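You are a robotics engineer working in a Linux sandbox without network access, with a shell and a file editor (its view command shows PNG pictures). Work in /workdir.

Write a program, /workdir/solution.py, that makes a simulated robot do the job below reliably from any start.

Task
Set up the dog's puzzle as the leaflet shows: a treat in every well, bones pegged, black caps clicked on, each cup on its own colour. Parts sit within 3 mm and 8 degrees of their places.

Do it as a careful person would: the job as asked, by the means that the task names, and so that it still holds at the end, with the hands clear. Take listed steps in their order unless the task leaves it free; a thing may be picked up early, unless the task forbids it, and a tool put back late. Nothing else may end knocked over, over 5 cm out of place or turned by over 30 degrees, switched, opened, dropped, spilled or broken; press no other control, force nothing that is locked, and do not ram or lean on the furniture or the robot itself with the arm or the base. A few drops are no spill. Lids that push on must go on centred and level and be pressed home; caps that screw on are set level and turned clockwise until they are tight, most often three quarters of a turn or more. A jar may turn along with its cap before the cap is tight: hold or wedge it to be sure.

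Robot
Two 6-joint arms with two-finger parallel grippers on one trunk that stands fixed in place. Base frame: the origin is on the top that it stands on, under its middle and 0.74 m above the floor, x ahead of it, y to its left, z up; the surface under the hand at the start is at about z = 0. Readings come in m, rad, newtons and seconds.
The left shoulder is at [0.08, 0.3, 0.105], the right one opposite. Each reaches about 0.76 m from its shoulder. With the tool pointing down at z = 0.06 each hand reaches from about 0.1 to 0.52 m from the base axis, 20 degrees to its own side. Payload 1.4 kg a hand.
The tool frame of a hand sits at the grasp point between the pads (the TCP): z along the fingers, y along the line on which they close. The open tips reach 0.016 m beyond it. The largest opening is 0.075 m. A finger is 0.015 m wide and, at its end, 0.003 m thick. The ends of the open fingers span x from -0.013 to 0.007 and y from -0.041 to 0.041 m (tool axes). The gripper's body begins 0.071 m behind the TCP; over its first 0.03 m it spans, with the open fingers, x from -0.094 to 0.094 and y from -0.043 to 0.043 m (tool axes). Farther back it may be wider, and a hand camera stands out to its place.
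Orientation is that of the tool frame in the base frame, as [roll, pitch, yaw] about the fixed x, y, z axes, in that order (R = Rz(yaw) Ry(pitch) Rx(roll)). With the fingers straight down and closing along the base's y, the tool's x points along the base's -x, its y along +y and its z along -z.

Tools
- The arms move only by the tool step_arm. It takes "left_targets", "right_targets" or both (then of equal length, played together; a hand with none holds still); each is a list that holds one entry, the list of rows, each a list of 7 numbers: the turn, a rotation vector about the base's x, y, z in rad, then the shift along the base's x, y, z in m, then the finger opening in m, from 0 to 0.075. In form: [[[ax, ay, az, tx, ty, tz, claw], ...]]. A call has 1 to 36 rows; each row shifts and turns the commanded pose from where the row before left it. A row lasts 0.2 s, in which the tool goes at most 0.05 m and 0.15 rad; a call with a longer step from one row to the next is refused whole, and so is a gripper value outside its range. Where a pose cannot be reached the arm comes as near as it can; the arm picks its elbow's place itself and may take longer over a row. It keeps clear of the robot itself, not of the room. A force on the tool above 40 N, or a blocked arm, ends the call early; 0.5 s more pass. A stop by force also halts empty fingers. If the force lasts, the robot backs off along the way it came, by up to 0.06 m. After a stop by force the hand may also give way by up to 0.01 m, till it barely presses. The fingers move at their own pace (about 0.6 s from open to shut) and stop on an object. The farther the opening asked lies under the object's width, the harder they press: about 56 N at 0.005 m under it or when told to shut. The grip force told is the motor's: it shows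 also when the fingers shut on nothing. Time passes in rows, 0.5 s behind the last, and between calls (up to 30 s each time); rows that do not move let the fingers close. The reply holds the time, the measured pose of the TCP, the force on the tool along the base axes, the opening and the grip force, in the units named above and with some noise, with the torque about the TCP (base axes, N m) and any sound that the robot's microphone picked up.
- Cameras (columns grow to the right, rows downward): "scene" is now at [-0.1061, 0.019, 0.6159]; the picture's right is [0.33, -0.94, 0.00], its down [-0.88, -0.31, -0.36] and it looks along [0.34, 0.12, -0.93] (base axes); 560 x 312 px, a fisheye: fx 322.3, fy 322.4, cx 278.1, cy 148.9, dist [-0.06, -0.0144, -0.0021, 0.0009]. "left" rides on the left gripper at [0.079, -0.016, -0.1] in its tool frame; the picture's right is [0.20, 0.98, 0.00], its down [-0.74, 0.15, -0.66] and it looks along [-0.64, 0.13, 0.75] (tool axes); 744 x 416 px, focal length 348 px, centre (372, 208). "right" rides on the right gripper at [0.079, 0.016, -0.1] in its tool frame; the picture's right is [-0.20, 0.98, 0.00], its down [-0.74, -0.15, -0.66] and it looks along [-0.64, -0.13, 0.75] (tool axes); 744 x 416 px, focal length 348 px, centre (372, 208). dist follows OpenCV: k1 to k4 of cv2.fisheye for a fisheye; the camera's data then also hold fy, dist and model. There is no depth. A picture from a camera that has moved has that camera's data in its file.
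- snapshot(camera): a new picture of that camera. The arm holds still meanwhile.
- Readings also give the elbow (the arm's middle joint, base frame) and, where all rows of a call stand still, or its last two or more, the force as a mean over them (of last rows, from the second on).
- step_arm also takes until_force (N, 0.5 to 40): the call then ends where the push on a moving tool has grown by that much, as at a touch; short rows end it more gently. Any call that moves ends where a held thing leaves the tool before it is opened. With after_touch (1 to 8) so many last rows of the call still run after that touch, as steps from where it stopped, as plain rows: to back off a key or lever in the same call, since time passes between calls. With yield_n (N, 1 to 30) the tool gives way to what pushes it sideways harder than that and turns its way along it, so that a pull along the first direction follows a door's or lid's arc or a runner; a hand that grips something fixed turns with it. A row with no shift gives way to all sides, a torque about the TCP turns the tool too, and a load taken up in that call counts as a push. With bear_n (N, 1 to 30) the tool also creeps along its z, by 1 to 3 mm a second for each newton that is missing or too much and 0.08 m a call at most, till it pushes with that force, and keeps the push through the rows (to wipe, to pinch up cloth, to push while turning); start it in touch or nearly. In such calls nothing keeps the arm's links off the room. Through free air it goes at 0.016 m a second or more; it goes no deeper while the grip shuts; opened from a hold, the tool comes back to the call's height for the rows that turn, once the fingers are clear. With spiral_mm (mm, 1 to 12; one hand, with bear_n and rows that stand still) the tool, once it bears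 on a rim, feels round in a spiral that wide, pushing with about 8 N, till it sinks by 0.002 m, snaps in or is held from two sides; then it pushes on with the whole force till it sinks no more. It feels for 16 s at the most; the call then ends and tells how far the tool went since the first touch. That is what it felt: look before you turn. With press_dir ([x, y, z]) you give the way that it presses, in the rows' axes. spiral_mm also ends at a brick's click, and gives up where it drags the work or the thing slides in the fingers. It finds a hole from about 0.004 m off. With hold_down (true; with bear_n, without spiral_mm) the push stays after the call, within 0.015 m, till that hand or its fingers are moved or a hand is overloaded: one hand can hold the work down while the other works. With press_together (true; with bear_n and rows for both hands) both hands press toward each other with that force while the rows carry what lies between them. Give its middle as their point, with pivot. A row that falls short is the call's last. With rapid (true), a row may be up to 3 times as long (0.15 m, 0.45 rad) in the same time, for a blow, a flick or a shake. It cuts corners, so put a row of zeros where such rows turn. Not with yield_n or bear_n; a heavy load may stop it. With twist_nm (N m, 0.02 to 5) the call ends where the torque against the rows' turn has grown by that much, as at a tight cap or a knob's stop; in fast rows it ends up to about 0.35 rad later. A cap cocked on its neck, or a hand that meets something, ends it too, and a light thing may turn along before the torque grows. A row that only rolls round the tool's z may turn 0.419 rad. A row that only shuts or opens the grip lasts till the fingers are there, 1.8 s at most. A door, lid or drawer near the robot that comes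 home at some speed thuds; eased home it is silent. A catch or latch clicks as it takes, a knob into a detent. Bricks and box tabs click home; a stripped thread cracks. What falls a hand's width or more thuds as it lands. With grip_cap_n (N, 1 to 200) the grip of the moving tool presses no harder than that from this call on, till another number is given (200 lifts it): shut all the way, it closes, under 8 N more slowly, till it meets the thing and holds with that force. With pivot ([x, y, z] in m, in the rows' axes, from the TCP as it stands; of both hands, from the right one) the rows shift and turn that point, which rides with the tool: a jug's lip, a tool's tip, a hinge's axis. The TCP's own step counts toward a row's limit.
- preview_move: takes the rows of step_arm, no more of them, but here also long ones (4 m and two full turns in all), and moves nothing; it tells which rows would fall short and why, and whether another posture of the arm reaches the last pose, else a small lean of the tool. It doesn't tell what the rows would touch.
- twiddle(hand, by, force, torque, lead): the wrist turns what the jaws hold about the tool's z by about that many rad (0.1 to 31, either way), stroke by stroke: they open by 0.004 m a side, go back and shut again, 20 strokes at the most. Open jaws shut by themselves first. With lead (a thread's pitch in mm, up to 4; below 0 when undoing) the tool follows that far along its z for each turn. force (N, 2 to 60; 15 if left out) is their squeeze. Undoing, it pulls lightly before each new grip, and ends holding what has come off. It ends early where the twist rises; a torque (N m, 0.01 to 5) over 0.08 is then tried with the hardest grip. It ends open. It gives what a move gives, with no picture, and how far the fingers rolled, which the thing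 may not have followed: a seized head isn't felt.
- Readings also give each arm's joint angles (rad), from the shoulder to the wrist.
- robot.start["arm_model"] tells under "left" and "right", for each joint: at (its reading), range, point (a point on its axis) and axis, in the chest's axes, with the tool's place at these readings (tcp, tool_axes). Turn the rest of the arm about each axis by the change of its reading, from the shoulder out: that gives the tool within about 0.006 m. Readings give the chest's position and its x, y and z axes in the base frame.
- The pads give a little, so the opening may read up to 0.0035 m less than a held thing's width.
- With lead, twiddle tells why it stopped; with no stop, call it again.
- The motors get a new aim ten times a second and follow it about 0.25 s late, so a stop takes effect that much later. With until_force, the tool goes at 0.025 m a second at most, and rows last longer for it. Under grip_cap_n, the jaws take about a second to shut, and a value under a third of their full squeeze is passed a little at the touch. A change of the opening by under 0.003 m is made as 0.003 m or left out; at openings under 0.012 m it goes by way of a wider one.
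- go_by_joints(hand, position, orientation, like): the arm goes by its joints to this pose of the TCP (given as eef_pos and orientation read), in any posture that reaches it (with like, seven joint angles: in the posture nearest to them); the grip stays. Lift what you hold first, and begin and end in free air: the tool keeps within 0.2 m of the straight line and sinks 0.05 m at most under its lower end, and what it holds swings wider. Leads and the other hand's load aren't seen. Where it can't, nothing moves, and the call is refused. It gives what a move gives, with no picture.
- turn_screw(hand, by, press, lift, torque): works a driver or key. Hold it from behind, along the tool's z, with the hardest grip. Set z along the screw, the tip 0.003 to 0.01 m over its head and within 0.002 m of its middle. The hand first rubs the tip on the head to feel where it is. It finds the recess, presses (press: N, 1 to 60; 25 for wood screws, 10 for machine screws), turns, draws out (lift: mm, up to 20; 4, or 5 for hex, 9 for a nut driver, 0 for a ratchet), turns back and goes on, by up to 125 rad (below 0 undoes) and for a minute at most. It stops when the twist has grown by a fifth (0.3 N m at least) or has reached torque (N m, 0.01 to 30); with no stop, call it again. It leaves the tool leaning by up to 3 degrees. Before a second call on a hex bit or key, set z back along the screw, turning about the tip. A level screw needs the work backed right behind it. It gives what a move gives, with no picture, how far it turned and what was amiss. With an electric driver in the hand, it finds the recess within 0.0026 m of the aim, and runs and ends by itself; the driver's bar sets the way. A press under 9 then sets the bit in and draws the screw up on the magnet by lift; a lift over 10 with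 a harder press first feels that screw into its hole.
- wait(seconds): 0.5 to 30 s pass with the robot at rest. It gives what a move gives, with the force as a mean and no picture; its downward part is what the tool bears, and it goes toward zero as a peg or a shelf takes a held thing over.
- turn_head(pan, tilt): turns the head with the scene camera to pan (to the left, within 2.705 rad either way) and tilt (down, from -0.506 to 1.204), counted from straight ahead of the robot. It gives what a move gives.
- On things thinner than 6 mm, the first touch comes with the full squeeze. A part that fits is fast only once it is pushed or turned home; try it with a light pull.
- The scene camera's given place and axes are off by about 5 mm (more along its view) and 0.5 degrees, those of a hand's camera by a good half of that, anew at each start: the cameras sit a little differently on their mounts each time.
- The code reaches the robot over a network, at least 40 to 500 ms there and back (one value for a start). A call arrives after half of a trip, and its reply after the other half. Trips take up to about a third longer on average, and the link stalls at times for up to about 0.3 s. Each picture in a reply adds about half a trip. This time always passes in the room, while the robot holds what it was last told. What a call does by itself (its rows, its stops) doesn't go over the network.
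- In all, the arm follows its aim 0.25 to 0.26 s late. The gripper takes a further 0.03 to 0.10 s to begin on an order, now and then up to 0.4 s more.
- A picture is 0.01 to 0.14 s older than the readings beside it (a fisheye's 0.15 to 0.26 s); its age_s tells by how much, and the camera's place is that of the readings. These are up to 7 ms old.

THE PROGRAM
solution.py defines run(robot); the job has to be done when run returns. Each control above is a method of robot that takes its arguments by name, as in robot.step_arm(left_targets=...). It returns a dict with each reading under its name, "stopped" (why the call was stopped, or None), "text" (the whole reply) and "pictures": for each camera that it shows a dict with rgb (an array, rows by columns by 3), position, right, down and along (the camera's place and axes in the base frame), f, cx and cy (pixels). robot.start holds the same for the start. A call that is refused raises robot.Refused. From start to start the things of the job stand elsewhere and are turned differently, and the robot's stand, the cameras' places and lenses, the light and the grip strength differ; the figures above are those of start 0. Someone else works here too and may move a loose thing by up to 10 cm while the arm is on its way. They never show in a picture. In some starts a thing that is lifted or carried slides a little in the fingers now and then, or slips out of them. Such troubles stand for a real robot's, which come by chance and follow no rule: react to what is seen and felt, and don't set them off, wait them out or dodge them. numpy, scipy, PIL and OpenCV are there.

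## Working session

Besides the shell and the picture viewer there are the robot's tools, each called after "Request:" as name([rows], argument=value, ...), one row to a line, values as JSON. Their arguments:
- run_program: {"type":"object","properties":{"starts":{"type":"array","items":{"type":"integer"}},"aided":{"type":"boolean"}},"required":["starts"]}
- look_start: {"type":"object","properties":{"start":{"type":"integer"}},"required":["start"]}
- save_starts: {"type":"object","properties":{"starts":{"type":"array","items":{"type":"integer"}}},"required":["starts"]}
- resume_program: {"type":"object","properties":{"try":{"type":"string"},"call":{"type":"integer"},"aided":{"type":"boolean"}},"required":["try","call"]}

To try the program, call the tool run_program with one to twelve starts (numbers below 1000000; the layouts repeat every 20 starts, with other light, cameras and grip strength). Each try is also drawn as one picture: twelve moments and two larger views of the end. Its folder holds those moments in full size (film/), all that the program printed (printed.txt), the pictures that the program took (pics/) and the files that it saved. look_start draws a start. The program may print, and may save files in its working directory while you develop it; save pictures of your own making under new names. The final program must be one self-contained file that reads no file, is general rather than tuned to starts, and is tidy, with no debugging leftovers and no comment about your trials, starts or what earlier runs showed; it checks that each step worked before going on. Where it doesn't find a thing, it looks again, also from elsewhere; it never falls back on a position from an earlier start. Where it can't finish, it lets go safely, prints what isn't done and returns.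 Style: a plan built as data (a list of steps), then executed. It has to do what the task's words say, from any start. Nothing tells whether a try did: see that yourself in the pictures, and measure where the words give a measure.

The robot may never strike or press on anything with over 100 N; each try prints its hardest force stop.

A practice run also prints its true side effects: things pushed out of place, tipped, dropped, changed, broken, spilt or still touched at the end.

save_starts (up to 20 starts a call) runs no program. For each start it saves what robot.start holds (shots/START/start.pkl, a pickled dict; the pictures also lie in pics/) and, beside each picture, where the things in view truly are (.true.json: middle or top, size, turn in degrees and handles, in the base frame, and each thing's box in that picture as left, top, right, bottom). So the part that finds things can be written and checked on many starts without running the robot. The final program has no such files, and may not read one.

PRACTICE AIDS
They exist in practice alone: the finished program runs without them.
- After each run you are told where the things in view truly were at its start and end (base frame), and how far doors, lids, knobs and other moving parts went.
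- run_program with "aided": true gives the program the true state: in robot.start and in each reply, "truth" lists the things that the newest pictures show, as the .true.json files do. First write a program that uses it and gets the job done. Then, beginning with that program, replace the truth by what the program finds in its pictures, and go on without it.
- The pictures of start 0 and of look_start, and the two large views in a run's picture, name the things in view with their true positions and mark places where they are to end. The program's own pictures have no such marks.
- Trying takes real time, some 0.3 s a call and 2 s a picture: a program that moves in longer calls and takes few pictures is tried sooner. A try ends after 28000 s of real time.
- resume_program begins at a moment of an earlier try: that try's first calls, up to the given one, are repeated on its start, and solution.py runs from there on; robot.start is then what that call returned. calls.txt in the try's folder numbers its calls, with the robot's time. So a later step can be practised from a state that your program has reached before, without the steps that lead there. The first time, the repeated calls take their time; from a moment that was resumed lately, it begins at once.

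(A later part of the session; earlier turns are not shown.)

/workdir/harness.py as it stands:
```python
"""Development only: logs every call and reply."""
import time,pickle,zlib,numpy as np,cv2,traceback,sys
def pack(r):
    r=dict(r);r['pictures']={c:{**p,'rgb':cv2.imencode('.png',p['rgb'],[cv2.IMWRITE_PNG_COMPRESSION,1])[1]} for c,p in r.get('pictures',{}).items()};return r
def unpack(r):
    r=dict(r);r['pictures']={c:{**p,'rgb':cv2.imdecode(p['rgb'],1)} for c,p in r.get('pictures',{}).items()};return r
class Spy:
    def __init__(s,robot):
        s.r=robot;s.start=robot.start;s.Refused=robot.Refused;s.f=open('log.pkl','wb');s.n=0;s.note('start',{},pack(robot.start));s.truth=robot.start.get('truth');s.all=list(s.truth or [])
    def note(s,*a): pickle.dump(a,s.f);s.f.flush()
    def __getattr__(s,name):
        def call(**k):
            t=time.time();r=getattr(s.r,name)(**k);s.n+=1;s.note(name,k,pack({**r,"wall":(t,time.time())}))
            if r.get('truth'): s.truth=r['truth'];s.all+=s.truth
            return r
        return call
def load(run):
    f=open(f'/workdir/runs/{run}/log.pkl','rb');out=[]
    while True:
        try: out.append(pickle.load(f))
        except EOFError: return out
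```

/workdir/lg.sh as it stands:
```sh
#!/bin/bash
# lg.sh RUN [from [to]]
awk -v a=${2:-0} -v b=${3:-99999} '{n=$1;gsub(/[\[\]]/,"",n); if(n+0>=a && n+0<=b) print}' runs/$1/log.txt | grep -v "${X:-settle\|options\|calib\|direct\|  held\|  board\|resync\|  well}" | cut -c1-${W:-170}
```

```bash
cd /workdir; sed -n 1,360p src/g_job.py
```

```text
# ------------------------------------------------------------------------------------ the plan

@dataclass(eq=False)
class Step:
    """One part and its seat, which is given in the board's frame."""
    name: str
    kind: Kind
    seat: np.ndarray
    entry: float            # how far above its seat the part meets the board or what is on it
    lean: float             # how far the hand may lean as it puts the part in
    push: float = 0.0       # N to bring it home
    fall: float = 0.0       # how far it sinks by itself when it is let go
    sunk: float = 0.0       # how much of its height is then out of sight
    inward: float = 0.0     # how far toward the arm's base it is aimed, as a push makes the arm give way outward
    bone: object = None     # the step of the bone that it goes on or through
    snapped: bool = False
    placed: bool = False    # whether the part has been let go on its seat
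    done: bool = False


def make_plan(ring_colours):
    """The leaflet's steps, in its order."""
    wells = [(well, 0.0) for well in BONE_WELLS[::-1]] + [(ring, COLLAR_HEIGHT) for ring in RINGS[::-1]]
    treats = [Step(f"treat {i}", TREAT, well - Z * 0.012, entry=0.021 + rim, lean=1.15, fall=0.018 + rim)
              for i, (well, rim) in enumerate(wells, 1)]
    bones = [Step(f"bone {i}", BONE, post + Z * 0.012, entry=POST_HEIGHT, lean=0.55, push=4.0)
             for i, post in enumerate(POSTS, 1)]
    caps = [Step(f"cap {i}", CAP, post + Z * 0.034, entry=0.011, lean=0.45, push=20.0, bone=bone)
            for i, (post, bone) in enumerate(zip(POSTS, bones), 1)]
    pegs = [Step(f"peg {i}", PEG, hole + Z * 0.0075, entry=0.0185, lean=0.8, push=4.0, sunk=0.018, bone=bone)
            for i, (hole, bone) in enumerate(zip(PEG_HOLES, bones), 1)]
    cups = [Step(f"{colour} cup", CUPS[colour], RINGS[ring_colours.index(colour)] + Z * 0.021, entry=COLLAR_HEIGHT,
                 lean=0.55, push=3.0, sunk=0.005, inward=0.0011) for colour in CUP_COLOURS]
    return treats + bones + caps + pegs + cups


# ------------------------------------------------------------------------------------- the job

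class Job:
    PARKED = np.array([-2.4, 0.35, 0.95, 1.35, np.pi / 2, 0.0])     # joints: behind the head camera's view
    ACROSS = np.array([0.45, 0.03, 1.45, 1.34, np.pi / 2, 0.0])     # joints: off what a parked arm hides
    GAZES = ((0.0, 1.05), (0.45, 1.05), (-0.45, 1.05), (0.0, 0.8))  # the head's pan and tilt, till it finds the board
    SURE = 0.4                      # the score of a fit that can be trusted
    ATTEMPTS = 15

    def __init__(self, robot):
        self.robot = robot
        self.mishaps = Trouble, robot.Refused, ValueError, cv2.error    # the last two: a picture showed too little
        self.arms = [Arm(robot, hand) for hand in SIDE]
        self.board = self.outline = self.table = self.head = None
        self.gains = 1.0            # the head camera's white balance
        self.gazes = cycle(self.GAZES)
        self.plan, self.loose, self.calibrated = [], [], []
        self.refuted = []           # spots where a close look found nothing
        self.in_vain = []           # the camera's place and the point, of looks that found nothing
        self.stuck = []             # parts that the hands couldn't get at
        self.move = None            # the move for which a part was last taken
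        self.stale = True           # whether things may have moved since the last survey

    # What is where

    def seat(self, step, board=None):
        return chain(board or self.board, (step.seat, np.eye(3)))

    def seated(self):
        return [Part(step.kind, self.seat(step), doubt=0.0) for step in self.plan if step.done]

    def room(self, *without):
        """What is in the way, but for the given parts."""
        columns = [[*foot[:2], POST_RADIUS, BOARD_TOP + POST_HEIGHT, True] for foot in carry(self.board, POSTS)]
        columns += [[*foot[:2], COLLAR_RADIUS, BOARD_TOP + COLLAR_HEIGHT, True] for foot in carry(self.board, RINGS)]
        unchecked = [Part(step.kind, self.seat(step), 1.0, 0.0) for step in self.plan if step.placed and not step.done]
        others = [part for part in self.loose + unchecked
                  if part.score > 0.3 and not any(overlap(part, other) for other in without)]
        for part in self.seated() + others:
            columns += part.columns()
        boxes = self.table.boxes + [board_box(self.board)]
        return Room(np.array(columns + self.table.columns), boxes, mat=self.table.mat)

    def likely(self, kind):
        return [part for part in self.loose if part.kind is kind and part.score > self.SURE]

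    def head_view(self, posture):
        for arm in sorted(self.arms, key=lambda arm: -arm.q[0]):
            self.park(arm, posture)
        self.robot.wait(seconds=0.5)
        view = View(self.robot.snapshot(camera="scene")["pictures"]["scene"], self.head).balanced(self.gains)
        for arm in self.arms:
            hide_arm(view, arm.hand, arm.q)
        return view

    def survey(self, thorough=False):
        """Finds the board and the loose parts with the head camera; parts that it may have missed are kept."""
        if self.table is None:
            pan, tilt = next(self.gazes)
            self.robot.turn_head(pan=pan, tilt=tilt)
        views = [self.head_view(posture) for posture in (self.ACROSS, self.PARKED)[not thorough:]][::-1]
        if self.table is None:
            views = self.learn_table(views)
        else:
            self.find_board_again(views[0])
        spots = [part for view in views for part in self.spot(view, KIT)]
        spots += [Part(part.kind, part.pose, min(part.score, 0.45), max(part.doubt, 0.005)) for part in self.loose
                  if part.doubt < 0.006 or not any(view.shows(view.project(part.pose[0]), 12) for view in views)]
        self.loose, self.stale = [], False
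        for part in sorted(spots, key=lambda part: -part.score):
            if not any(overlap(part, other) for other in self.loose if other.kind is part.kind):
                self.loose.append(part)
        keep('survey', views[0], self.loose, self)  #D

    def learn_table(self, views):
        """Finds the board, the mat and the clutter. Gives the views with the camera's pose and colours put right.

        The board tells the camera's height and tilt; the arms' foot plates tell its place and heading.
        """
        found = find_board(views[0])
        if found is None:
            raise Trouble("the board is not in view")
        pose, ring_colours = found
        self.outline = board_outline(ring_colours)
        prior = spread(0.02, 0.02, 0.006, 0.009, 0.009, 0.1)
        fit = search_and_fit(views[0], self.outline, pose, prior, 10, (-0.04, 0, 0.04))
        if fit.score < 0.5:
            raise Trouble("the board is not clearly seen")
        self.board = level_pose(fit.pose, BOARD_TOP)
        self.head = camera_seen(views[0], fit, self.board)[0]
        prior = spread(0.01, 0.01, 1e-4, 1e-4, 1e-4, 0.015)
        feet = search_and_fit(views[0].seen_from(self.head), feet_outline, ORIGIN, prior, 10)
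        if feet.score > self.SURE:
            self.board, self.head = (chain(inverse(level_pose(feet.pose, 0)), pose) for pose in (self.board, self.head))
        log('feet %.2f' % feet.score, feet.pose[0] * 1000)  #D
        self.gains = white_balance(views, self.board)
        views = [view.seen_from(self.head).balanced(self.gains) for view in views]
        self.table = Table(views, self.board)
        self.plan = make_plan(ring_colours)
        log('board', self.board[0] * 1000, np.degrees(heading(self.board[1][:, 0])), fit.score, self.gains * 100)  #D
        return views

    def find_board_again(self, view):
        """Follows the board if it has been shifted."""
        view, prior = self.without_parts(view), spread(0.05, 0.05, 0.0005, 0.003, 0.003, 0.2)
        here = search_and_fit(view, self.outline, self.board, prior, 4)
        if here.score < self.SURE:
            there = search_and_fit(view, self.outline, self.board, prior, 64, np.arange(-0.4, 0.41, 0.05))
            here = max(here, there, key=lambda fit: fit.score)
        d = difference(here.pose, self.board); log(' board again %.2f' % here.score, d[:3] * 1000, np.degrees(d[3:]))  #D
        shift = norm(carry(here.pose, POSTS + RINGS) - carry(self.board, POSTS + RINGS)).max()
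        if here.score > self.SURE and shift > 0.003:
            self.board = level_pose(here.pose, BOARD_TOP)

    def spot(self, view, kinds):
        """The parts that a view may show; a spot where a close look found nothing counts for less."""
        parts = spot_parts(view, kinds, self.table, self.board, self.seated(), untouched=self.move is None)
        for part in parts:
            part.score *= 0.5 ** sum(overlap(part, other) and part.kind is other.kind for other in self.refuted)
        return parts

    def search(self, kinds):
        """Looks over the table with the hand cameras, doubtful spots first, till no part of these kinds is missing."""
        def missing():
            needed = [step.kind for step in self.plan if not step.done]
            return [kind for kind in kinds if len(self.likely(kind)) < needed.count(kind)]

        def doubtful(parts):
            known = self.seated() + [part for part in self.loose if part.score > 0.5 or part.doubt < 0.006] + tried
            return sorted((part for part in parts if part.kind in missing() and part.score > 0.2
                           and not any(overlap(part, other) for other in known + self.likely(part.kind))),
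                          key=lambda part: -part.score)

        tried, grid = [], MAP[::20, ::20][(self.table.top & ~self.table.trunk & ~self.table.clutter)[::20, ::20]]
        grid = grid[(from_arms(grid) < 0.57) & (grid[:, 0] > 0)]
        grid = grid[np.argsort(norm(grid - self.board[0]))]
        targets = np.vstack([*(part.pose[0] for part in doubtful(self.loose)[:2]), grid])
        while len(targets) and missing():
            target, targets = targets[0], targets[1:]
            with suppress(NoWay):
                view = self.face(target, 0.22).look()
                spots = [part for part in self.spot(view, missing()) + self.loose if in_sight(view, part.pose[0])]
                keep('survey', view, spots, self)  #D
                for _ in range(5):
                    for spot in doubtful(spots)[:1]:
                        tried.append(spot)
                        part = measure(view, spot, 0.015, self.table, self.board)
                        log('  search', spot.kind.name, '%.2f %.2f' % (spot.score, part.score), part.pose[0] * 1000)  #D
                        if part.score > self.SURE and not any(overlap(part, other) for other in self.likely(part.kind)):
                            part.doubt = 0.005
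                            self.loose = [other for other in self.loose if not overlap(part, other)] + [part]
                targets = targets[~in_sight(view, targets)]

    # Getting about

    def travel(self, arm, goal):
        """Takes an arm by a free way to a pose or to joint angles."""
        q = arm.joints(goal) if isinstance(goal, tuple) else goal
        if q is None:
            raise NoWay(f"a pose is out of the {arm.hand} arm's reach")
        arm.sweep(route(arm, q, self.room()))

    def park(self, arm, posture=PARKED):
        if np.abs(posture - arm.q).max() < 0.06:
            return
        if self.table is None:
            arm.sweep([tucked(arm, -arm.q[0]), posture])
        else:
            self.travel(arm, posture)

    def use(self, arm):
        """Gets the other arm out of the way, and this one calibrated."""
        for other in self.arms:
            if other is not arm:
                self.park(other)
        if arm not in self.calibrated:
            self.calibrate(arm)
            self.calibrated.append(arm)

    def face(self, target, least=0.17):
        """Takes a hand camera to where it sees a point well, and hasn't yet looked in vain. Gives that arm."""
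        room, options = self.room(), []
        for arm in self.arms:
            q, eyes, costs = viewpoints(arm, target, least)
            sight = target + unit(eyes - target)[:, None] * np.linspace(0.035, 0.11, 8)[:, None]
            if len(q):
                costs += 0.1 * (room.distances(sight.reshape(-1, 3)).reshape(len(q), -1).min(1) < 0.006)
            for eye, point in self.in_vain:
                costs += 0.1 * (norm(eyes - eye) < 0.08) * (norm(target - point) < 0.03)
            options += zip(costs + 0.2 * norm(target - arm_base(arm.hand)), [arm] * len(q), q)
        options.sort(key=lambda option: option[0])
        for arm, q in islice(((arm, q) for _, arm, q in options if is_roomy(arm, q, room)), 5):
            self.use(arm)
            arm.opening = FULL_GAP
            with suppress(NoWay):
                self.travel(arm, q)
                return arm
        raise NoWay("no hand camera gets near enough")

    def calibrate(self, arm):
        """Looks at the board from the postures that tell most about the arm."""
        calibration, room, views = arm.calibration, self.room(), []
        postures, _, costs = viewpoints(arm, self.board[0], 0.22)
        best = np.argsort(costs)[:(costs < 0.52).sum()]
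        options = [(postures[i], costs[i]) for i in best[::1 + len(best) // 150] if is_roomy(arm, postures[i], room)]

        def gain(option):
            slopes, noise = calibration.slopes(option[0]), calibration.SCATTER * (1 + (option[1] / 0.34) ** 4)
            return np.linalg.slogdet(noise + slopes @ np.linalg.solve(calibration.information, slopes.T))[1] \
                - np.linalg.slogdet(noise)[1]

        for attempt in range(14):
            seen = len(calibration.sightings)
            if seen == 7 or not options:
                break
            option = max(options, key=gain if seen else lambda option: -option[1])
            options = [other for other in options if np.abs(other[0] - option[0]).max() > 0.2]
            arm.opening = (FULL_GAP, 0.03)[attempt % 2]
            try:
                self.travel(arm, option[0])
            except NoWay:
                continue
            view = arm.look()
            arm.fit_mount(view)
            view.pose = chain(arm.pose, calibration.mount)
            fit = search_and_fit(self.without_parts(view), self.outline, self.board, spread(*[0.03] * 3, *[0.1] * 3),
                                 72 if seen < 2 else 30, np.arange(-0.09, 0.1, 0.03))
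            if fit.score > 0.35:
                calibration.sightings.append((arm.q, *camera_seen(view, fit, self.board)))
                calibration.update()
                views.append(view.seen_from(calibration.sightings[-1][1]))
            log(' calib', arm.hand, '%.2f' % fit.score, difference(fit.pose, self.board)[:3] * 1000)  #D
        if len(calibration.sightings) < 4:
            raise Trouble(f"the {arm.hand} camera doesn't make out the board")
        arm.gains = white_balance(views, self.board)
        log(' gains', arm.hand, arm.gains * 100)  #D

    def without_parts(self, view, but=None):
        """The view with the seated parts masked; for a look at one of them, only those that stand higher."""
        view = view.seen_from(view.pose)
        for step in self.plan:
            if step.done and step is not but and step.kind not in (TREAT, BONE if but else None):
                view.hide(carry(self.seat(step), step.kind.shape.corners), margin=3)
        return view

    # Choosing a move

    def stations(self, part, room):
        flips = (0, np.pi) if part.kind.reversible and part.tilt > 1 else (0,)
        return [Station(GRASPS[part.kind], (part.pose[0], part.pose[1] @ about_x(flip)), room) for flip in flips]

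    def goal(self, step, room, grasps=None):
        """The station where the step's part is let go."""
        return Station(grasps or GRASPS[step.kind], shifted(self.seat(step), Z * step.fall), room, step=step)

    def free_spots(self, part, room):
        """Flat places, well apart, with the most room for a part and the hand round it."""
        radius = norm(part.kind.shape.corners[:, :2]).max()
        spots = MAP[::10, ::10][(~grown(~self.table.top | self.table.clutter, 51))[::10, ::10]]
        spots = spots[within(self.table.mat, spots, -radius - 0.02) | ~within(self.table.mat, spots, radius + 0.025)]
        spots[:, 2] = MAT_TOP * within(self.table.mat, spots)
        spare = np.minimum(*(r.distances(spots + Z * 0.005, floor=-1, reach=0.1) for r in (room, TRUNK))) - radius
        remoteness = 0.3 * np.abs(from_arms(spots) - 0.31) + 0.1 * norm(spots - self.board[0])
        merit = np.minimum(spare, 0.06) - remoteness + spots[:, 2]
        chosen = []
        for i in np.argsort(-merit):
            if spare[i] > 0.022 and spots[i, 0] > 0.08 and all(norm(spots[i] - other) > 0.055 for other in chosen):
                chosen.append(spots[i])
        return chosen[:16]

    def stopovers(self, part, room):
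        """Where the part may be left and taken anew. A part that is let go at a slant settles flat."""
        kind, yaws = part.kind, np.arange(8) * np.pi / 4
        if not kind.round:
            ways = [(axes, [axes]) for axes in attitudes(kind, False)]
        else:
            ways = [(np.eye(3), [np.eye(3)] + [about_z(yaw) @ about_y(0.42) for yaw in yaws if kind is not PEG])]
            ways += [(lying(kind, yaw), [lying(kind, yaw) @ about_y(slant) for slant in (0, -0.35, 0.35)])
                     for yaw in yaws]
        for spot, (axes, slanted) in product(self.free_spots(part, room), ways):
            rest = Part(kind, resting(kind, spot, axes))
            takes = self.stations(rest, room)
            for i, slant in enumerate(slanted):
                leave = Station(GRASPS[kind], resting(kind, spot, slant), room, spot[2], rest.pose)
                risk = 0.3 * (spot[2] == 0) + 0.3 * (i > 0) + 0.3 * rest.tilt + 2 * (kind is PEG)
                toll = 1.5 + norm(spot - part.pose[0]) + risk
                yield from ((leave, take, toll) for take in takes)

    def choose_move(self, part, step, *ignored):
        """The move that seats the part, or else one that leaves it better placed, or None."""
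        room = self.room(part, Part(step.kind, self.seat(step)), *ignored)
        sources, goal = self.stations(part, room), self.goal(step, room)
        cost, moves = best_way(self.arms, sources, goal)
        if cost > 3.0:
            cost, moves = min((cost, moves), best_way(self.arms, sources, goal, list(self.stopovers(part, room))),
                              key=lambda way: way[0])
        return moves[0] if moves else None

    def move_aside(self, part, hindered):
        """A move that takes a part out of another's way, or None."""
        room = self.room(part)
        sources = self.stations(part, room)
        goals = [(likeliest_way(self.arms, sources, leave, ())[0] + toll, leave)
                 for leave, _, toll in self.stopovers(part, room) if norm(leave.pose[0] - hindered.pose[0]) > 0.2]
        for _, goal in sorted(goals, key=lambda option: option[0])[:12]:
            for move in best_way(self.arms, sources, goal)[1]:
                return move
        return None

    def choose_part(self, step):
        """The handiest likely loose part of the step's kind. Looks again, also from elsewhere, if there is none."""
        def cost(part):
            strain = likeliest_way(self.arms, self.stations(part, room), goal, ())[0]
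            failures = sum(overlap(part, other) for other in self.stuck)
            return min(strain, 5) + 12 * max(0.75 - part.score, 0) + 6 * failures

        if not self.likely(step.kind):
            self.survey(thorough=True)
        if not self.likely(step.kind):
            self.search([step.kind])
        if not self.likely(step.kind):
            raise Trouble(f"no {step.kind.name} is to be seen")
```

```bash
cd /workdir; sed -n 361,701p src/g_job.py
```

```text
        room = self.room()
        goal = self.goal(step, room)
        return min(self.likely(step.kind), key=cost)

    # Handling parts

    def inspect(self, arm, part):
        """Updates a part from a close look; where that leaves doubt, from a second one."""
        for second in (False, True):
            view = arm.look()
            found = measure(view, part, 0.006 + 1.5 * part.doubt, self.table, self.board)
            if norm((found.pose[0] - part.pose[0])[:2]) > 0.004 + part.doubt:
                found = max(found, measure(view, found, 0.012, self.table, self.board), key=lambda fit: fit.score)
            keep('inspect', view, [found, part], self)  #D
            log('  seen', found.kind.name, '%.2f' % found.score, found.pose[0] * 1000, 'tilt %d' % np.degrees(found.tilt), 'moved', (found.pose[0] - part.pose[0]) * 1000)  #D
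            as_before = (part.doubt < 0.004 and norm(found.pose[0] - part.pose[0]) < 0.008
                         and angle_between(found.pose[1][:, 2], part.pose[1][:, 2]) < 0.3)
            if found.score > self.SURE / (1 + 2 * as_before):
                part.pose, part.sag, part.score, part.doubt = found.pose, found.sag, 1.0, 0.002
                return
            self.in_vain.append((view.pose[0], part.pose[0]))
            if second or found.score < self.SURE / 2:
                self.refuted.append(part)
                self.loose.remove(part)
                raise Trouble(f"the {part.kind.name} is not where it was seen")
            arm = self.face(part.pose[0])

    def approach(self, part, choose):
        """Looks at a part till the hand is just over the grasp of the move chosen for it. Gives that move, or None."""
        move = choose()
        if move and move.arm not in self.calibrated:
            self.use(move.arm)
            move = choose()
        for _ in range(5):
            if move:
                arm = move.arm
                self.use(arm)
                arm.opening = min(move.width + FINGER_PLAY + 2 * part.doubt, FULL_GAP)
                self.travel(arm, backed_off(move.take, RISE))
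            else:
                arm = self.face(part.pose[0])
            self.inspect(arm, part)
            move = choose()
            if move is None:
                return None
            miss = difference(backed_off(move.take, RISE), move.arm.pose)
            if norm(miss[:3]) < 0.02 and norm(miss[3:]) < 0.35:
                return move
        raise Trouble(f"the looks at the {part.kind.name} don't agree")

    def make_room(self, part, step):
        """Moves aside a neighbour that keeps the hands from a part."""
        neighbours = [other for other in self.loose
                      if other.firm and not overlap(part, other) and norm(other.pose[0] - part.pose[0]) < 0.2]
        for other in sorted(neighbours, key=lambda other: norm(other.pose[0] - part.pose[0]))[:5]:
            move = self.choose_move(part, step, other) and self.approach(other, lambda: self.move_aside(other, part))
            if move:
                self.take(move, other)
                self.set_down(move)
                return
        self.stuck.append(part)
        raise Trouble(f"no arm can move the {part.kind.name}")

    def reach_for(self, arm, tool, part):
        """Brings the fingers down to a part. If they are stopped, another part or another way is tried next."""
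        with suppress(Trouble):
            arm.slide(backed_off(tool, 0.025))
            arm.settle(tool, within=0.0015)
        if arm.adrift or norm(carry(tool, PAD) - carry(arm.pose, PAD)) > 0.007:
            arm.adrift = True
            arm.refused.append(arm.calibration.joints(tool))
            self.stuck.append(part)
            raise Trouble(f"the {arm.hand} hand doesn't get down to the {part.kind.name}")

    def take(self, move, part):
        """Grips a part, lifts it and sees how it sits in the fingers."""
        arm, self.move = move.arm, move
        log('  take', arm.hand, 'grasp', move.grasp, 'cost %.2f' % move.cost, 'q', arm.q)  #D
        arm.opening = move.width + FINGER_PLAY
        tool, pose = (shifted(pose, -Z * part.sag) for pose in (move.take, move.source.pose))
        self.reach_for(arm, tool, part)
        position, axes = chain(inverse(arm.pose), pose)
        self.loose.remove(part)
        arm.set_fingers(0.0, rows=5, grip_cap_n=part.kind.squeeze)
        log('  grip gap %.1f' % (arm.gap * 1000), 'in hand', position * 1000, arm.reply[arm.hand + '_finger_force'])  #D
        if not move.width - 0.005 < arm.gap < move.width + 0.003:
            raise Trouble(f"the fingers missed the {part.kind.name}")
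        planned = chain(inverse(move.take), move.source.pose)[1]
        arm.held = Part(part.kind, (position * [1, 0, 1], about_y(turn_of(axes @ planned.T)[1]) @ planned))
        arm.rise(RISE)
        self.look_at_held(arm, arm.look())

    def release(self, arm, rise=RISE, width=0.0):
        arm.held = None
        arm.set_fingers(max(arm.gap, width) + FINGER_PLAY)
        arm.rise(rise)

    def look_at_held(self, arm, view):
        """Measures how the part sits in the fingers. Tells whether it made it out."""
        found = measure_held(view, arm.calibration.mount, arm.held)
        keep('held', view, [Part(found.kind, chain(arm.pose, found.pose)), Part(found.kind, chain(arm.pose, arm.held.pose))], self)  #D
        d = difference(found.pose, arm.held.pose); log('  held %.2f' % found.score, d[:3] * 1000, np.degrees(d[3:]))  #D
        if found.score > 0.25:
            arm.held = found
        return found.score > 0.25

    def tool_for(self, arm, pose):
        """The tool pose that gives the held part a pose; a round part keeps its spin."""
        axes = arm.pose[1] @ arm.held.pose[1]
        axes = swing(axes[:, 2], pose[1][:, 2]) @ axes if arm.held.kind.round else pose[1]
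        return chain((pose[0], axes), inverse(arm.held.pose))

    def set_down(self, move):
        """Leaves the held part at a stopover; higher than planned if it has slid down in the fingers."""
        arm, kind = move.arm, move.arm.held.kind
        self.travel(arm, shifted(move.leave, Z * RISE))
        self.look_at_held(arm, arm.look())
        lowest = carry(chain(move.leave, arm.held.pose), kind.shape.corners)[:, 2].min()
        tool = shifted(move.leave, Z * max(move.goal.floor - lowest, -0.001))
        arm.slide(shifted(tool, Z * 0.015))
        arm.settle(tool, within=0.0015)
        part = Part(kind, move.goal.rest, 1.0, 0.005)
        self.loose.append(part)
        self.release(arm)
        return part

    def board_in(self, view, covered=None):
        """The board as a hand camera's view shows it, but for what a part covers."""
        view = self.without_parts(view)
        if covered:
            view.hide(carry(covered.pose, covered.kind.shape.corners), margin=4)
        fit = search_and_fit(view, self.outline, self.board, spread(0.003, 0.003, 0.0015, 0.006, 0.006, 0.015), 16)
        d = difference(fit.pose, self.board); log('  board %.2f %d' % (fit.score, fit.count), d[:3] * 1000, np.degrees(d[3:]))  #D
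        keep('board', view, [(self.outline, fit.pose)], self)  #D
        if fit.score < 0.25:
            raise Trouble("the board is not where it was seen")
        return fit.pose

    def seated_in(self, view, step, board):
        """The fit of a part that should be on its seat."""
        shape, seat, view = step.kind.shape, self.seat(step, board), self.without_parts(view, step)

        def outline(eye):
            samples = shape(eye)
            return samples[samples[:, 2] > shape.low[2] + step.sunk - 1e-4]

        if step.kind.round:
            shifts, scores = search_shifts(view, outline, seat, 24)
            start = view.on_plane(view.project(seat[0]) + shifts[scores.argmax()], seat[0][2]), seat[1]
        else:
            start = max(((seat[0], about_z(yaw) @ seat[1]) for yaw in np.arange(-0.36, 0.37, 0.03)),
                        key=lambda pose: search_shifts(view, outline, pose, 2)[1].max())
        fit = max((fit_outline([view], outline, pose, spread(0.002, 0.002, 0.001, 0.01, 0.01, 0.1), (8, 5, 3, 2, 2))
                   for pose in (seat, start)), key=lambda fit: fit.score)
        d = difference(fit.pose, seat); log('  seated', step.name, '%.2f %d' % (fit.score, fit.count), d[:3] * 1000, np.degrees(d[3:]))  #D
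        keep('after', view, [Part(step.kind, fit.pose)], self)  #D
        return fit

    def line_up(self, arm, step, tries):
        """Brings the held part just over its seat.

        Gives the tool's pose with the part on the seat, and how far that seat is off where it is on a turned bone.
        """
        inward = unit((arm_base(arm.hand) - self.seat(step)[0]) * [1, 1, 0]) * step.inward * (1, 2, 0, 3)[tries]
        for look in range(3 if step.push else 1):
            view = arm.look()
            board = self.board_in(view, Part(step.kind, chain(arm.pose, arm.held.pose)))
            if step.kind in CUPS.values():
                view.hide_line(carry(board, step.seat * [1, 1, 0] + RING_RADIUS * level(np.arange(48) * np.pi / 24)))
            if not self.look_at_held(arm, view) and tries > 1:
                raise Trouble(f"the {step.kind.name} can't be made out in the fingers")
            view.hide(carry(chain(arm.pose, arm.held.pose), step.kind.shape.corners), margin=3)
            seat = wanted = self.seat(step, board)
            if step.bone:
                bone = self.seated_in(view, step.bone, board)
                if bone.score < 0.25:
                    raise Trouble(f"{step.bone.name} is not in its place")
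                seat = carry(bone.pose, step.seat - step.bone.seat), board[1]
                wanted = bone.pose[0] + board[1] @ (step.seat - step.bone.seat), board[1]
            tool, tip = self.tool_for(arm, seat), carry(arm.held.pose, -Z * step.kind.half)
            if norm(difference(tool, arm.pose)[3:]) > 0.3:
                raise Trouble(f"the {step.kind.name} has swung in the fingers")
            miss = norm((carry(tool, tip) + inward - carry(arm.pose, tip))[:2])
            log('  miss %.1f' % (miss * 1000))  #D
            if look and miss < 0.001:
                break
            arm.settle(shifted(tool, Z * (step.entry + 0.003) + inward), tip, within=0.0007 if step.push else 0.0012)
        return tool, (wanted[0] - seat[0]) * [1, 1, 0]

    def insert(self, arm, step, tool, offset):
        """Takes the held part down to its seat. Tells whether it got there."""
        def short():
            return (arm.pose[0] - tool[0])[2] - step.fall

        def bear(force, *more, **options):
            log('   short', difference(arm.pose, tool)[:3] * 1000)  #D
            arm.bear(force, min(int(max(short(), 0.008) / 0.002) + 3, 36), *more, **options)
            log('   then ', difference(arm.pose, tool)[:3] * 1000)  #D

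        if not step.push:
            arm.slide(shifted(tool, Z * step.fall), pace=0.003)
            return short() < 0.003
        arm.heard = ""
        bear(min(step.push, 4.0))
        if short() > max(step.entry - 0.004, 0.0045):
            if step.kind in CUPS.values():
                return False
            bear(8.0, spiral_mm=4)
            if short() > step.entry - 0.005:
                return False
        if short() > 0.004 and norm(offset) > 0.001:
            bear(3.0, offset + 0.003 * unit(offset))
        if step.kind is CAP:
            for force in (step.push, step.push + 8.0):
                if "snap" not in arm.heard and short() > -0.006 and norm((arm.pose[0] - tool[0])[:2]) < 0.005:
                    bear(force)
            bear(1.0)
            step.snapped = "snap" in arm.heard
            return step.snapped
        if short() > 0.0035:
            bear(step.push + 3.0)
        return short() < 0.0035 and norm((arm.pose[0] - tool[0] - offset)[:2]) < 0.006

    def check(self, arm, step):
        """Whether the hand's camera shows the step's part on its seat."""
        view, seat = arm.look(), self.seat(step)
        self.in_vain.append((view.pose[0], seat[0]))
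        if step.kind is TREAT:
            board = self.board_in(view)
            for post in POSTS:
                view.hide(carry(board, post + turned((6, 0), (6, 37)).reshape(-1, 3)), margin=1)
            keep('after', view, [Part(TREAT, self.seat(step, board))], self)  #D
            return well_is_filled(view, self.seat(step, board), board[0][2] + step.seat[2] + step.entry - TREAT.half)
        board = self.board_in(view, Part(step.kind, seat))
        fit = self.seated_in(view, step, board)
        miss = difference(fit.pose, self.seat(step, board))
        in_place = norm(miss[:2]) < 0.004 and abs(miss[2]) < 0.0035 and (step.kind.round or abs(miss[5]) < 0.25)
        return fit.score > 0.27 and in_place

    def put(self, move, step):
        """Carries the held part to its seat, puts it in, lets go and has a look."""
        arm, leave, step.placed = move.arm, move.leave, False
        if norm(difference(chain(move.take, arm.held.pose), move.source.pose)[3:]) > 0.14:
            as_held = Grasps(step.kind, [(*inverse(arm.held.pose), move.width, 0.0)])
            leave = self.goal(step, move.goal.room, as_held).tool(arm, 0)
        if leave is None:
            raise Trouble(f"the {step.kind.name} sits askew in the fingers")
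        self.travel(arm, shifted(leave, Z * move.goal.rise))
        for tries in range(4):
            tool, offset = self.line_up(arm, step, tries)
            if self.insert(arm, step, tool, offset):
                break
            arm.rise(tool[0][2] + step.entry + HOVER - arm.pose[0][2])
        else:
            raise Trouble(f"the {step.kind.name} doesn't go in")
        step.placed = True
        self.release(arm, 0.02)
        step.done = self.check(arm, step)
        arm.rise(0.02)
        step.done = step.done or self.check(self.face(self.seat(step)[0]), step)
        if not step.done:
            raise Trouble(f"the {step.kind.name} is not on its seat")

    # Going through the plan

    def carry_out(self, step):
        keep('step', step, None, self)  #D
        if self.move and self.move.goal.step is step and step.kind is not CAP or step.snapped:
            step.done = self.check(self.face(self.seat(step)[0]), step)
            if step.done:
                return
        part = self.choose_part(step)
        for _ in range(6):
            move = self.approach(part, lambda: self.choose_move(part, step))
            if move is None:
                self.make_room(part, step)
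                continue
            self.take(move, part)
            if move.goal.step:
                return self.put(move, step)
            part = self.set_down(move)
        raise Trouble(f"the {step.kind.name} doesn't come to lie handily")

    def let_go(self):
        """Frees the hands; a part that is still held is set down at a free spot."""
        for arm in self.arms:
            if arm.opening == 0 and (arm.held is None or arm.gap < self.move.width - 0.006):
                self.release(arm, 0.03, self.move.width)
            if arm.adrift:
                arm.rise(0.03)
            if arm.held:
                grasp, part = self.move.grasp, Part(arm.held.kind, chain(arm.pose, arm.held.pose))
                stops = sorted(self.stopovers(part, self.room()), key=lambda stop: stop[0].costs(arm)[grasp] + stop[2])
                moves = (Move(arm, grasp, self.move.source, leave) for leave, _, _ in stops)
                move = next((move for move in moves if move.leave is not None), None)
                if move is None:
                    raise Trouble(f"there is no free spot for the {part.kind.name}")
                self.set_down(move)

    def lower_and_let_go(self):
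        """The last resort for a part that found no free spot: down till it touches, and open."""
        for arm in self.arms:
            if arm.held:
                arm.bear(2.0, 36)
                self.release(arm)

    def attempt(self, step=None):
        """Carries out a step, or just gets its bearings; looks and tries again where that goes wrong."""
        for _ in range(self.ATTEMPTS):
            try:
                if self.stale:
                    self.let_go()
                    self.survey(thorough=self.table is None)
                if step:
                    self.carry_out(step)
                else:
                    self.search(KIT)
                return True
            except self.mishaps as trouble:
                print(f"{step.name if step else 'survey'}: {trouble}")
                self.stale = True
                self.troubles = getattr(self, 'troubles', 0) + 1  #D
                if self.troubles > MOST_TROUBLES: return False  #D
        return False

    def run(self):
        if self.attempt():
            all(self.attempt(step) for step in self.plan if not step.done)
        left = [step.name for step in self.plan if not step.done]
        if left or not self.plan:
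            print("Not done:", ", ".join(left) or "everything")
        parkings = [partial(self.park, arm) for arm in self.arms]
        for tidy_up in (self.let_go, self.let_go, self.lower_and_let_go, *parkings):
            try:
                tidy_up()
            except self.mishaps as trouble:
                print(f"While clearing the hands: {trouble}")


def run(robot):
    Job(robot).run()
```

```bash
cd /workdir; cat wells.py; ls runs | tail -30; nproc; cat stress.py
```

```text
"""for each try and well: a crop from the last hand picture in which the well is open to view"""
from dev import *
import glob
def pic(f):
    j=json.load(open(f[:-4]+'.json'));j['rgb']=cv2.imread(f)[...,::-1];return j
def num(f): return int(f.split('/')[-1].split('_')[0])
O=board_outline(['green','red','yellow','purple']);rows=[]
for r in sorted(sum([glob.glob('runs/'+g) for g in sys.argv[2:]],[])):
    for f in sorted(glob.glob(r+'/pics/*scene.png'),key=num)[1:]:
        found=find_board(View(pic(f)))
        if found: break
    b=found[0][0];B=(np.array([.306 if b[0]>.281 else .256,min((-.03,.27,-.23,-.28,.02,.07,-.08),key=lambda y:abs(y-b[1])),.039]),np.eye(3))
    wells=[(w,0.) for w in BONE_WELLS]+[(w,COLLAR_HEIGHT) for w in RINGS];crops=[None]*8
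    for f in sorted([f for f in glob.glob(r+'/pics/*.png') if 'scene' not in f],key=num)[::-1]:
        todo=[i for i in range(8) if crops[i] is None]
        if not todo: break
        v=View(pic(f))
        if (likeness(v.hsv,'blue')>.5).sum()<15000: continue
        steep=[i for i in todo if unit(v.pose[0]-carry(B,wells[i][0]))[2]>(.75 if i<4 else .74) and v.shows(v.project(carry(B,wells[i][0])),-30)]
        if not steep: continue
        fit=search_and_fit(v,O,B,spread(*[0.03]*3,*[0.1]*3),60,(-.05,0,.05))
        if fit.score<.2: continue
        for i in steep:
            top=carry(fit.pose,wells[i][0]-Z*.003);p=v.project(top)
            core_=sample(v.hsv,v.project(top+.003*level(np.arange(12)*np.pi/6))[None])[0];ring=sample(v.hsv,v.project(top+.008*level(np.arange(12)*np.pi/6))[None])[0]
            if v.shows(p,15) and well_is_filled(v,(carry(fit.pose,wells[i][0]-Z*.012),np.eye(3)),fit.pose[0][2]+wells[i][1]) and core_[:,2].mean()<.62 and np.median(ring[:,0])<60 and (likeness(core_,'marrow')>.3).mean()>.3 and (likeness(ring,'warm')>.3).mean()>.2:
                h=int(.03*348/norm(top-v.pose[0]));c=cv2.getRectSubPix(np.uint8(v.rgb),(2*h,2*h),tuple(map(float,p)))
                c=cv2.resize(c,(110,110));cv2.putText(c,str(num(f)),(2,106),0,.4,(255,255,255),1);crops[i]=c
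    row=[c if c is not None else np.zeros((110,110,3),np.uint8) for c in crops];lab=np.zeros((110,50,3),np.uint8);cv2.putText(lab,r[-3:],(2,60),0,.6,(255,255,0),2)
    rows.append(np.hstack([lab]+row));print(r,sum(c is not None for c in crops),flush=True)
cv2.imwrite(sys.argv[1],np.vstack(rows)[...,::-1])
027_start309
027_start310
027_start311
027_start313
027_start314
027_start315
027_start318
027_start319
028_start320
028_start322
028_start323
028_start324
028_start325
028_start327
028_start328
028_start330
028_start332
028_start334
028_start336
028_start337
029_start322
030_start322
031_start342
031_start344
031_start346
031_start347
031_start350
031_start353
031_start357
031_start358
2
import sys;sys.path.insert(0,'/workdir')
import dev,core,numpy as np
def run(robot):
    rng=np.random.default_rng(int(abs(robot.start['left_eef_pos'][2])*1e6)+int(abs(robot.start['right_force'][0])*100));orig=core.Job.travel;core.MOST_TROUBLES=45
    def travel(self,arm,goal):
        if arm.held and self.move.goal.step and rng.random()<(.2 if arm.held.kind is core.TREAT else .4):
            q=arm.joints(goal) if isinstance(goal,tuple) else goal
            if q is not None:
                stops=np.array([arm.q,*core.route(arm,q,self.room())]);t=rng.uniform(.15,.85)*(len(stops)-1);i=int(t);mid=stops[i]+(t-i)*(stops[i+1]-stops[i])
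                arm.sweep([*stops[1:i+1],mid]);name=arm.held.kind.name;at=np.int32(arm.pose[0]*1000);arm.held=None;arm.set_fingers(arm.gap+.014)
                raise core.Trouble(f'TEST DROP {name} {at}')
        orig(self,arm,goal)
    core.Job.travel=travel
    dev.run(robot,LIMIT=2000)
```

```bash
cd /workdir; for s in 342 344 346 347; do echo "=== $s"; grep -n -i "drop\|TROUBLE\|: the\|: no " runs/031_start$s/log.txt | cut -c1-170 | head -40; done
```

```text
=== 342
45:[52] !! treat 2: TEST DROP treat [205  70 112]
283:[250] !! cap 1: TEST DROP cap [261 -65 197]
329:[278] !! cap 2: the cap is not where it was seen
=== 344
77:[84] !! treat 3: the treat is not where it was seen
90:[96] !! treat 3: TEST DROP treat [262 302 114]
152:[148] !! treat 5: TEST DROP treat [292 261  98]
169:[166] !! treat 5: TEST DROP treat [292 260 101]
276:[259] !! bone 1: TEST DROP bone [452 -99 112]
299:[279] !! bone 1: TEST DROP bone [ 404 -138  114]
310:[290] !! bone 1: the bone is not where it was seen
322:[299] !! bone 1: the bone is not where it was seen
=== 346
109:[108] !! treat 4: TEST DROP treat [346 445  97]
283:[253] !! bone 1: the left arm stopped: stopped in row 7 (left hand): the held thing left the tool; the commanded pose is now the measured one
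341:[302] !! bone 2: TEST DROP bone [356 198 160]
357:[312] !! bone 2: the bone is not where it was seen
=== 347
101:[140] !! treat 2: TEST DROP treat [360 -66  96]
160:[191] !! treat 5: TEST DROP treat [295 -32 146]
```

```bash
cd /workdir; (timeout 1500 python3 wells.py v/wells28.png '028_*' > /tmp/wells28.txt 2>&1 &); ./lg.sh 031_start342 245 300; echo; ./lg.sh 031_start344 255 310
```

```text
[246]   grip gap 22.7 in hand [-1.9  0.8 13.1] 34.2
[248]     truth-found [-1.8 -3.4 -1.9] tilt 2
[250] !! cap 1: TEST DROP cap [261 -65 197]
[254] == cap 1 cpu 64
[254]   way 0.17 after 1 [('r', 37, [358, 38])]
[256]     truth-found [ 4.8 -1.9 -0.1] tilt 0
[256]   seen cap 0.59 [ 251.2 -304.1   18.1] tilt 0 moved [ 2.1 -7.1  0.1]
[256]   way -0.55 after 1 [('r', 37, [358, 38])]
[256]   take right grasp 37 cost -0.55 q [ 0.  -0.3  2.3  1.   1.7  0.5]
[259]   grip gap 22.7 in hand [-2.   0.4 12.9] 34.2
[261]     truth-found [ 4.2 -1.   0.8] tilt 1
[263]     truth-found [-0.6  0.7 -1.5] tilt 1
[263]   seated bone 1 0.67 515 [-0.5 -1.3  1.8] [-0.  -0.1 -0.4]
[263]     truth-found [-1.2  1.2 -3. ] tilt 0 yaw 0.6
[263]   miss 2.8
[268]     truth-found [-0.4 -0.2 -2. ] tilt 0
[268]   seated bone 1 0.70 495 [-0.6 -1.3  1.7] [-0.1 -0.1 -0.4]
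[268]     truth-found [-0.2  0.1 -3.2] tilt 0 yaw 0.3
[268]   miss 0.7
[268]    short [ 0.2 -0.5 11.8]
[269]    bear 4.0 {} [3.1 4.1 4.9] []
[269]    then  [ 0.6 -0.6 -0.1]
[269]    short [ 0.6 -0.6 -0.1]
[270]    bear 20.0 {} [ 1.7  0.7 13.7] ['heard: snap']
[270]    then  [-0.8 -0.5 -3.5]
[270]    short [-0.8 -0.5 -3.5]
[271]    bear 1.0 {} [-4.3 -4.5  1.8] []
[271]    then  [-0.7 -0.6 -3. ]
[275]   seated cap 1 0.76 75 [-1.4 -1.3  1.1] [ 0.1 -0.1 -1. ]
[275]     truth-found [ 0.5  0.7 -2.3] tilt 0
[276] == cap 2 cpu 67
[276]   way 0.15 after 3 [('r', 37, [358, -97])]
[278]     truth-found [-27.2 221.8  35.5] tilt 0
[278]   seen cap 0.16 [ 292.2 -281.8   20.5] tilt 90 moved [-1.  -0.9  2.5]
[278] !! cap 2: the cap is not where it was seen
[281] == cap 2 cpu 72
[291]   search cap 0.41 0.22 [ 292.9 -226.7   20.5]
[291]   search cap 0.28 0.23 [ 293.4 -284.2   20.5]
[293]   search cap 0.22 0.17 [ 248.2 -182.    20.5]
[293]   search cap 0.22 0.14 [ 188.2 -147.3   51.8]
[298]   search cap 0.33 0.04 [377.4 146.3  20.5]
[298]   search cap 0.28 -0.07 [341.3 -10.9  50.5]

[255]   grip gap 23.0 in hand [-0.3  0.1 17.4] 23.4
[257]     truth-found [3.5 1.8 2.1] tilt 0 yaw 0.1
[259] !! bone 1: TEST DROP bone [452 -99 112]
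[263] == bone 1 cpu 71
[265]   seated bone 1 0.02 466 [ 0.4 -3.  -0.3] [ 0.  -0.  -2.8]
[265]     truth-found [ 101.2 -182.4  -27.1] tilt 0 yaw 2.8
[265]   way inf after 0 []
[265]   way inf after 0 []
[268]     truth-found [ 4.1  1.  -0.6] tilt 0 yaw -0.2
[268]   seen bone 0.69 [ 375.9 -231.    21.6] tilt 0 moved [ 5.4 -8.6  0.6]
[268]   way 0.33 after 1 [('r', 98, [358, 88])]
[270]     truth-found [ 3.7  2.2 -0.7] tilt 0 yaw -0.1
[270]   seen bone 0.59 [ 376.3 -232.2   21.7] tilt 0 moved [ 0.3 -1.2  0. ]
[270]   way -0.37 after 1 [('r', 98, [358, 88])]
[270]   take right grasp 98 cost -0.37 q [ 0.2 -0.   2.   0.8  1.4 -0.3]
[275]   grip gap 22.9 in hand [ 0.9  0.6 16.5] 23.2
[277]     truth-found [2.8 2.  0.5] tilt 0 yaw 0.1
[279] !! bone 1: TEST DROP bone [ 404 -138  114]
[282] == bone 1 cpu 81
[285]   seated bone 1 0.01 541 [ 3.1  0.7 -0.2] [ 0.  -0.   3.2]
[285]     truth-found [  96.4 -184.4  -29.4] tilt 0 yaw -3.3
[285]   way inf after 0 []
[285]   way inf after 0 []
[290]     truth-found [ 16.4 -11.1  -0.1] tilt 0 yaw 32.1
[290]   seen bone 0.14 [441.1 -89.2  21.6] tilt 176 moved [ 5.3 -3.8  0.6]
[290] !! bone 1: the bone is not where it was seen
[294] == bone 1 cpu 91
[296]   seated bone 1 0.02 476 [ 0.1  0.1 -0. ] [ 0.   0.  17.9]
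[296]     truth-found [  99.9 -181.5  -27.7] tilt 0 yaw -18.0
[296]   way inf after 0 []
[296]   way inf after 0 []
[299]     truth-found [-2.9  4.  18.9] tilt 34 yaw 9.8
[299]   seen bone 0.19 [ 428.6 -132.2   21.2] tilt 178 moved [ 2.9 21.3  0.2]
[299] !! bone 1: the bone is not where it was seen
[302] == bone 1 cpu 100
[305]   seated bone 1 0.02 579 [-2.3 -1.1  0.1] [ 0.   0.1 -9.4]
[305]     truth-found [ 103.3 -184.7  -29.6] tilt 0 yaw 9.5
```

```bash
cd /workdir; cat dev.py pm.py hv.py; ls runs/031_start344 | head -30
```

```text
"""Development only."""
import sys,os,pickle,time,json,traceback
import core
from core import *
from harness import Spy
np.set_printoptions(precision=1,suppress=True,linewidth=170)
def wrap(a): return (a+np.pi)%(2*np.pi)-np.pi
KINDS={k.name:k for k in KIT}
def kind_of(t):
    n=t['name'].split();return CUPS.get(n[0]) if n[-1]=='cup' else dict(treat=TREAT,paddle=BONE,cap=CAP,peg=PEG).get(n[-1])
class P(pickle.Pickler):
    def persistent_id(s,o):
        if isinstance(o,Kind): return 'k'+o.name
        if isinstance(o,Shape): return 's'+[k for k in KIT if k.shape is o][0].name
        if isinstance(o,Spy): return 'robot'
        if callable(o) and getattr(o,'__name__','')=='outline': return 'outline'
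class U(pickle.Unpickler):
    robot=None
    def persistent_load(s,i):
        return KINDS[i[1:]] if i[0]=='k' else KINDS[i[1:]].shape if i[0]=='s' else s.robot if i=='robot' else board_outline(['green','red','yellow','purple'])
def packed(v):
    v=copy(v);v.rgb=cv2.imencode('.png',np.uint8(v.rgb+.5),[cv2.IMWRITE_PNG_COMPRESSION,1])[1];v.hsv=None;v.hidden=cv2.imencode('.png',v.hidden)[1];return v
def unpacked(v):
    v=copy(v);v.rgb=np.float32(cv2.imdecode(v.rgb,1));v.hsv=to_hsv(v.rgb);v.hidden=cv2.imdecode(v.hidden,0);return v
def kept(run):
    f=open(f'/workdir/runs/{run}/keep.pkl','rb');out=[]
    while True:
        try: out.append(U(f).load())
        except EOFError: return out
def state(run,n):
    j=U(open(f'/workdir/runs/{run}/state_{n}.pkl','rb')).load()
    if j.table and j.table.boxes and j.table.boxes[0][1][2]==MAT_TOP: j.table.boxes=j.table.boxes[1:]
    return j
def run(robot,resume=None,only=None,main=None,LIMIT=2700):
    T0=time.time()
    robot=Spy(robot);lf=open('log.txt','w');kf=open('keep.pkl','wb')
    def log(*a): print('[%d]'%robot.n,*a,file=lf,flush=True)
    def keep(tag,view,things,job):
        if time.time()-T0>LIMIT: print('dev time limit');raise SystemExit
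        if tag=='step':
            log('==',view.name,'cpu %d'%time.process_time());P(open(f'state_{robot.n}.pkl','wb')).dump(job);return
        P(kf).dump((tag,robot.n,packed(view),[copy(t) for t in things],robot.truth,job.board));kf.flush()
        if tag in('inspect','held','after') and robot.truth:
            p=things[0];T=[t for t in robot.truth if kind_of(t) is p.kind]
            if T:
                c=carry(p.pose,-X*.01*(p.kind is BONE));t=min(T,key=lambda t:norm(c-t['centre']))
                log('    truth-found',(np.array(t['centre'])-c)*1000,'tilt',t['tilt'],*(['yaw %.1f'%np.degrees(wrap(np.radians(t['yaw']+90)-heading(p.pose[1][:,0])))] if p.kind is BONE else []))
    core.log=log;core.keep=keep;core.print=lambda *a:(print(*a),log('!!',*a))
    if resume:
        u=U(open(f'/workdir/runs/{resume[0]}/state_{resume[1]}.pkl','rb'));u.robot=robot;job=u.load();robot.n=resume[1]
    else: job=Job(robot)
    if only:
        mp=core.make_plan
        if job.plan: only(job.plan)
        core.make_plan=lambda c:only(mp(c))
    try: (main or Job.run)(job)
    except SystemExit: pass
    finally: log('end cpu %d'%time.process_time());print('calls',robot.n,'cpu',int(time.process_time()),'MB',__import__('resource').getrusage(0).ru_maxrss//1024)
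import sys,glob,cv2,numpy as np
r=sys.argv[1];a,b=int(sys.argv[2]),int(sys.argv[3]);cols=int(sys.argv[4]) if len(sys.argv)>4 else 4
num=lambda f:int(f.split('/')[-1].split('_')[0])
fs=[f for f in sorted(glob.glob(f'/workdir/runs/{r}/pics/*.png'),key=num) if a<=num(f)<=b]
if len(sys.argv)>5: fs=[f for f in fs if num(f) in map(int,sys.argv[5:])]
w=1600//cols;T=[]
for f in fs:
    im=cv2.resize(cv2.imread(f),(w,int(w*.56)),interpolation=cv2.INTER_AREA);cv2.putText(im,f.split('/')[-1][:-4],(3,16),0,.55,(0,255,255),2);T.append(im)
while len(T)%cols: T.append(0*T[0])
cv2.imwrite('/workdir/v/a.png',np.vstack([np.hstack(T[i:i+cols]) for i in range(0,len(T),cols)]));print(len(fs))
"""offline head-view replay from a try's pics"""
from dev import *
import glob,types
def pic(f):
    j=json.load(open(f[:-4]+'.json'));j['rgb']=np.ascontiguousarray(cv2.imread(f)[...,::-1]);return j
def num(f): return int(f.split('/')[-1].split('_')[0])
def scenes(r): return sorted(glob.glob(f'/workdir/runs/{r}/pics/*scene.png'),key=num)[1:]
def view_of(f,q,job=None):
    v=View(pic(f),job and job.head)
    if job: v=v.balanced(job.gains)
    for h in SIDE: hide_arm(v,h,q)
    return v
def learn(r):
    fs=scenes(r);job=Job.__new__(Job);job.move=None;job.refuted=[]
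    views=job.learn_table([view_of(fs[1],Job.PARKED),view_of(fs[0],Job.ACROSS)])
    return job,views
def draw(v,parts,job,k=2):
    im=cv2.resize(np.uint8(v.rgb.clip(0,255)),None,fx=k,fy=k,interpolation=cv2.INTER_CUBIC)
    for c in cv2.findContours(np.uint8(job.table.clutter),cv2.RETR_LIST,cv2.CHAIN_APPROX_NONE)[0]:
        cv2.polylines(im,[np.int32((v.project(np.array([map_point(*p[0],MAT_TOP/2) for p in c]))+.5)*k)],True,(255,0,255),1)
    for p in parts:
        if p.score>.3:
            x,y=np.int32((v.project(p.pose[0])+.5)*k).tolist();cv2.circle(im,(x,y),14,(0,255,0) if p.score>.4 else (255,255,0),1);cv2.putText(im,'%s%d'%(p.kind.name[0],p.score*100),(x+10,y-10),0,.42,(255,255,255),1)
    return im
if __name__=='__main__':
    ims=[]
    for r in sys.argv[1:]:
        job,views=learn(r);ims.append(draw(views[0],job.spot(views[0],KIT),job)[:470])
    cv2.imwrite('v/a.png',np.vstack(ims)[...,::-1])
calls.txt
film
film.png
keep.pkl
log.pkl
log.txt
pics
printed.txt
solution.py
state_122.pkl
state_139.pkl
state_151.pkl
state_169.pkl
state_192.pkl
state_211.pkl
state_231.pkl
state_246.pkl
state_26.pkl
state_263.pkl
state_282.pkl
state_294.pkl
state_302.pkl
state_65.pkl
state_82.pkl
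state_87.pkl
state_99.pkl
```

```bash
cd /workdir; grep -l "left the tool" runs/*/log.txt | wc -l; ls runs/*/log.txt | wc -l; grep -H "left the tool" runs/*/log.txt | sed 's/runs.//; s/.log.txt//; s/the commanded.*//' | cut -c1-150
```

```text
6
87
020_start1:[332] !! cap 2: the right arm stopped: stopped in row 3 (right hand): the held thing left the tool; 
026_start115:[243] !! bone 1: the right arm stopped: stopped in row 7 (right hand): the held thing left the tool; 
026_start139:[327] !! peg 2: the right arm stopped: stopped in row 6 (right hand): the held thing left the tool; 
026_start210:[50] !! treat 2: the right arm stopped: stopped in row 7 (right hand): the held thing left the tool; 
031_start346:[253] !! bone 1: the left arm stopped: stopped in row 7 (left hand): the held thing left the tool; 
031_start350:[221] !! treat 7: the right arm stopped: stopped in row 10 (right hand): the held thing left the tool; 
```

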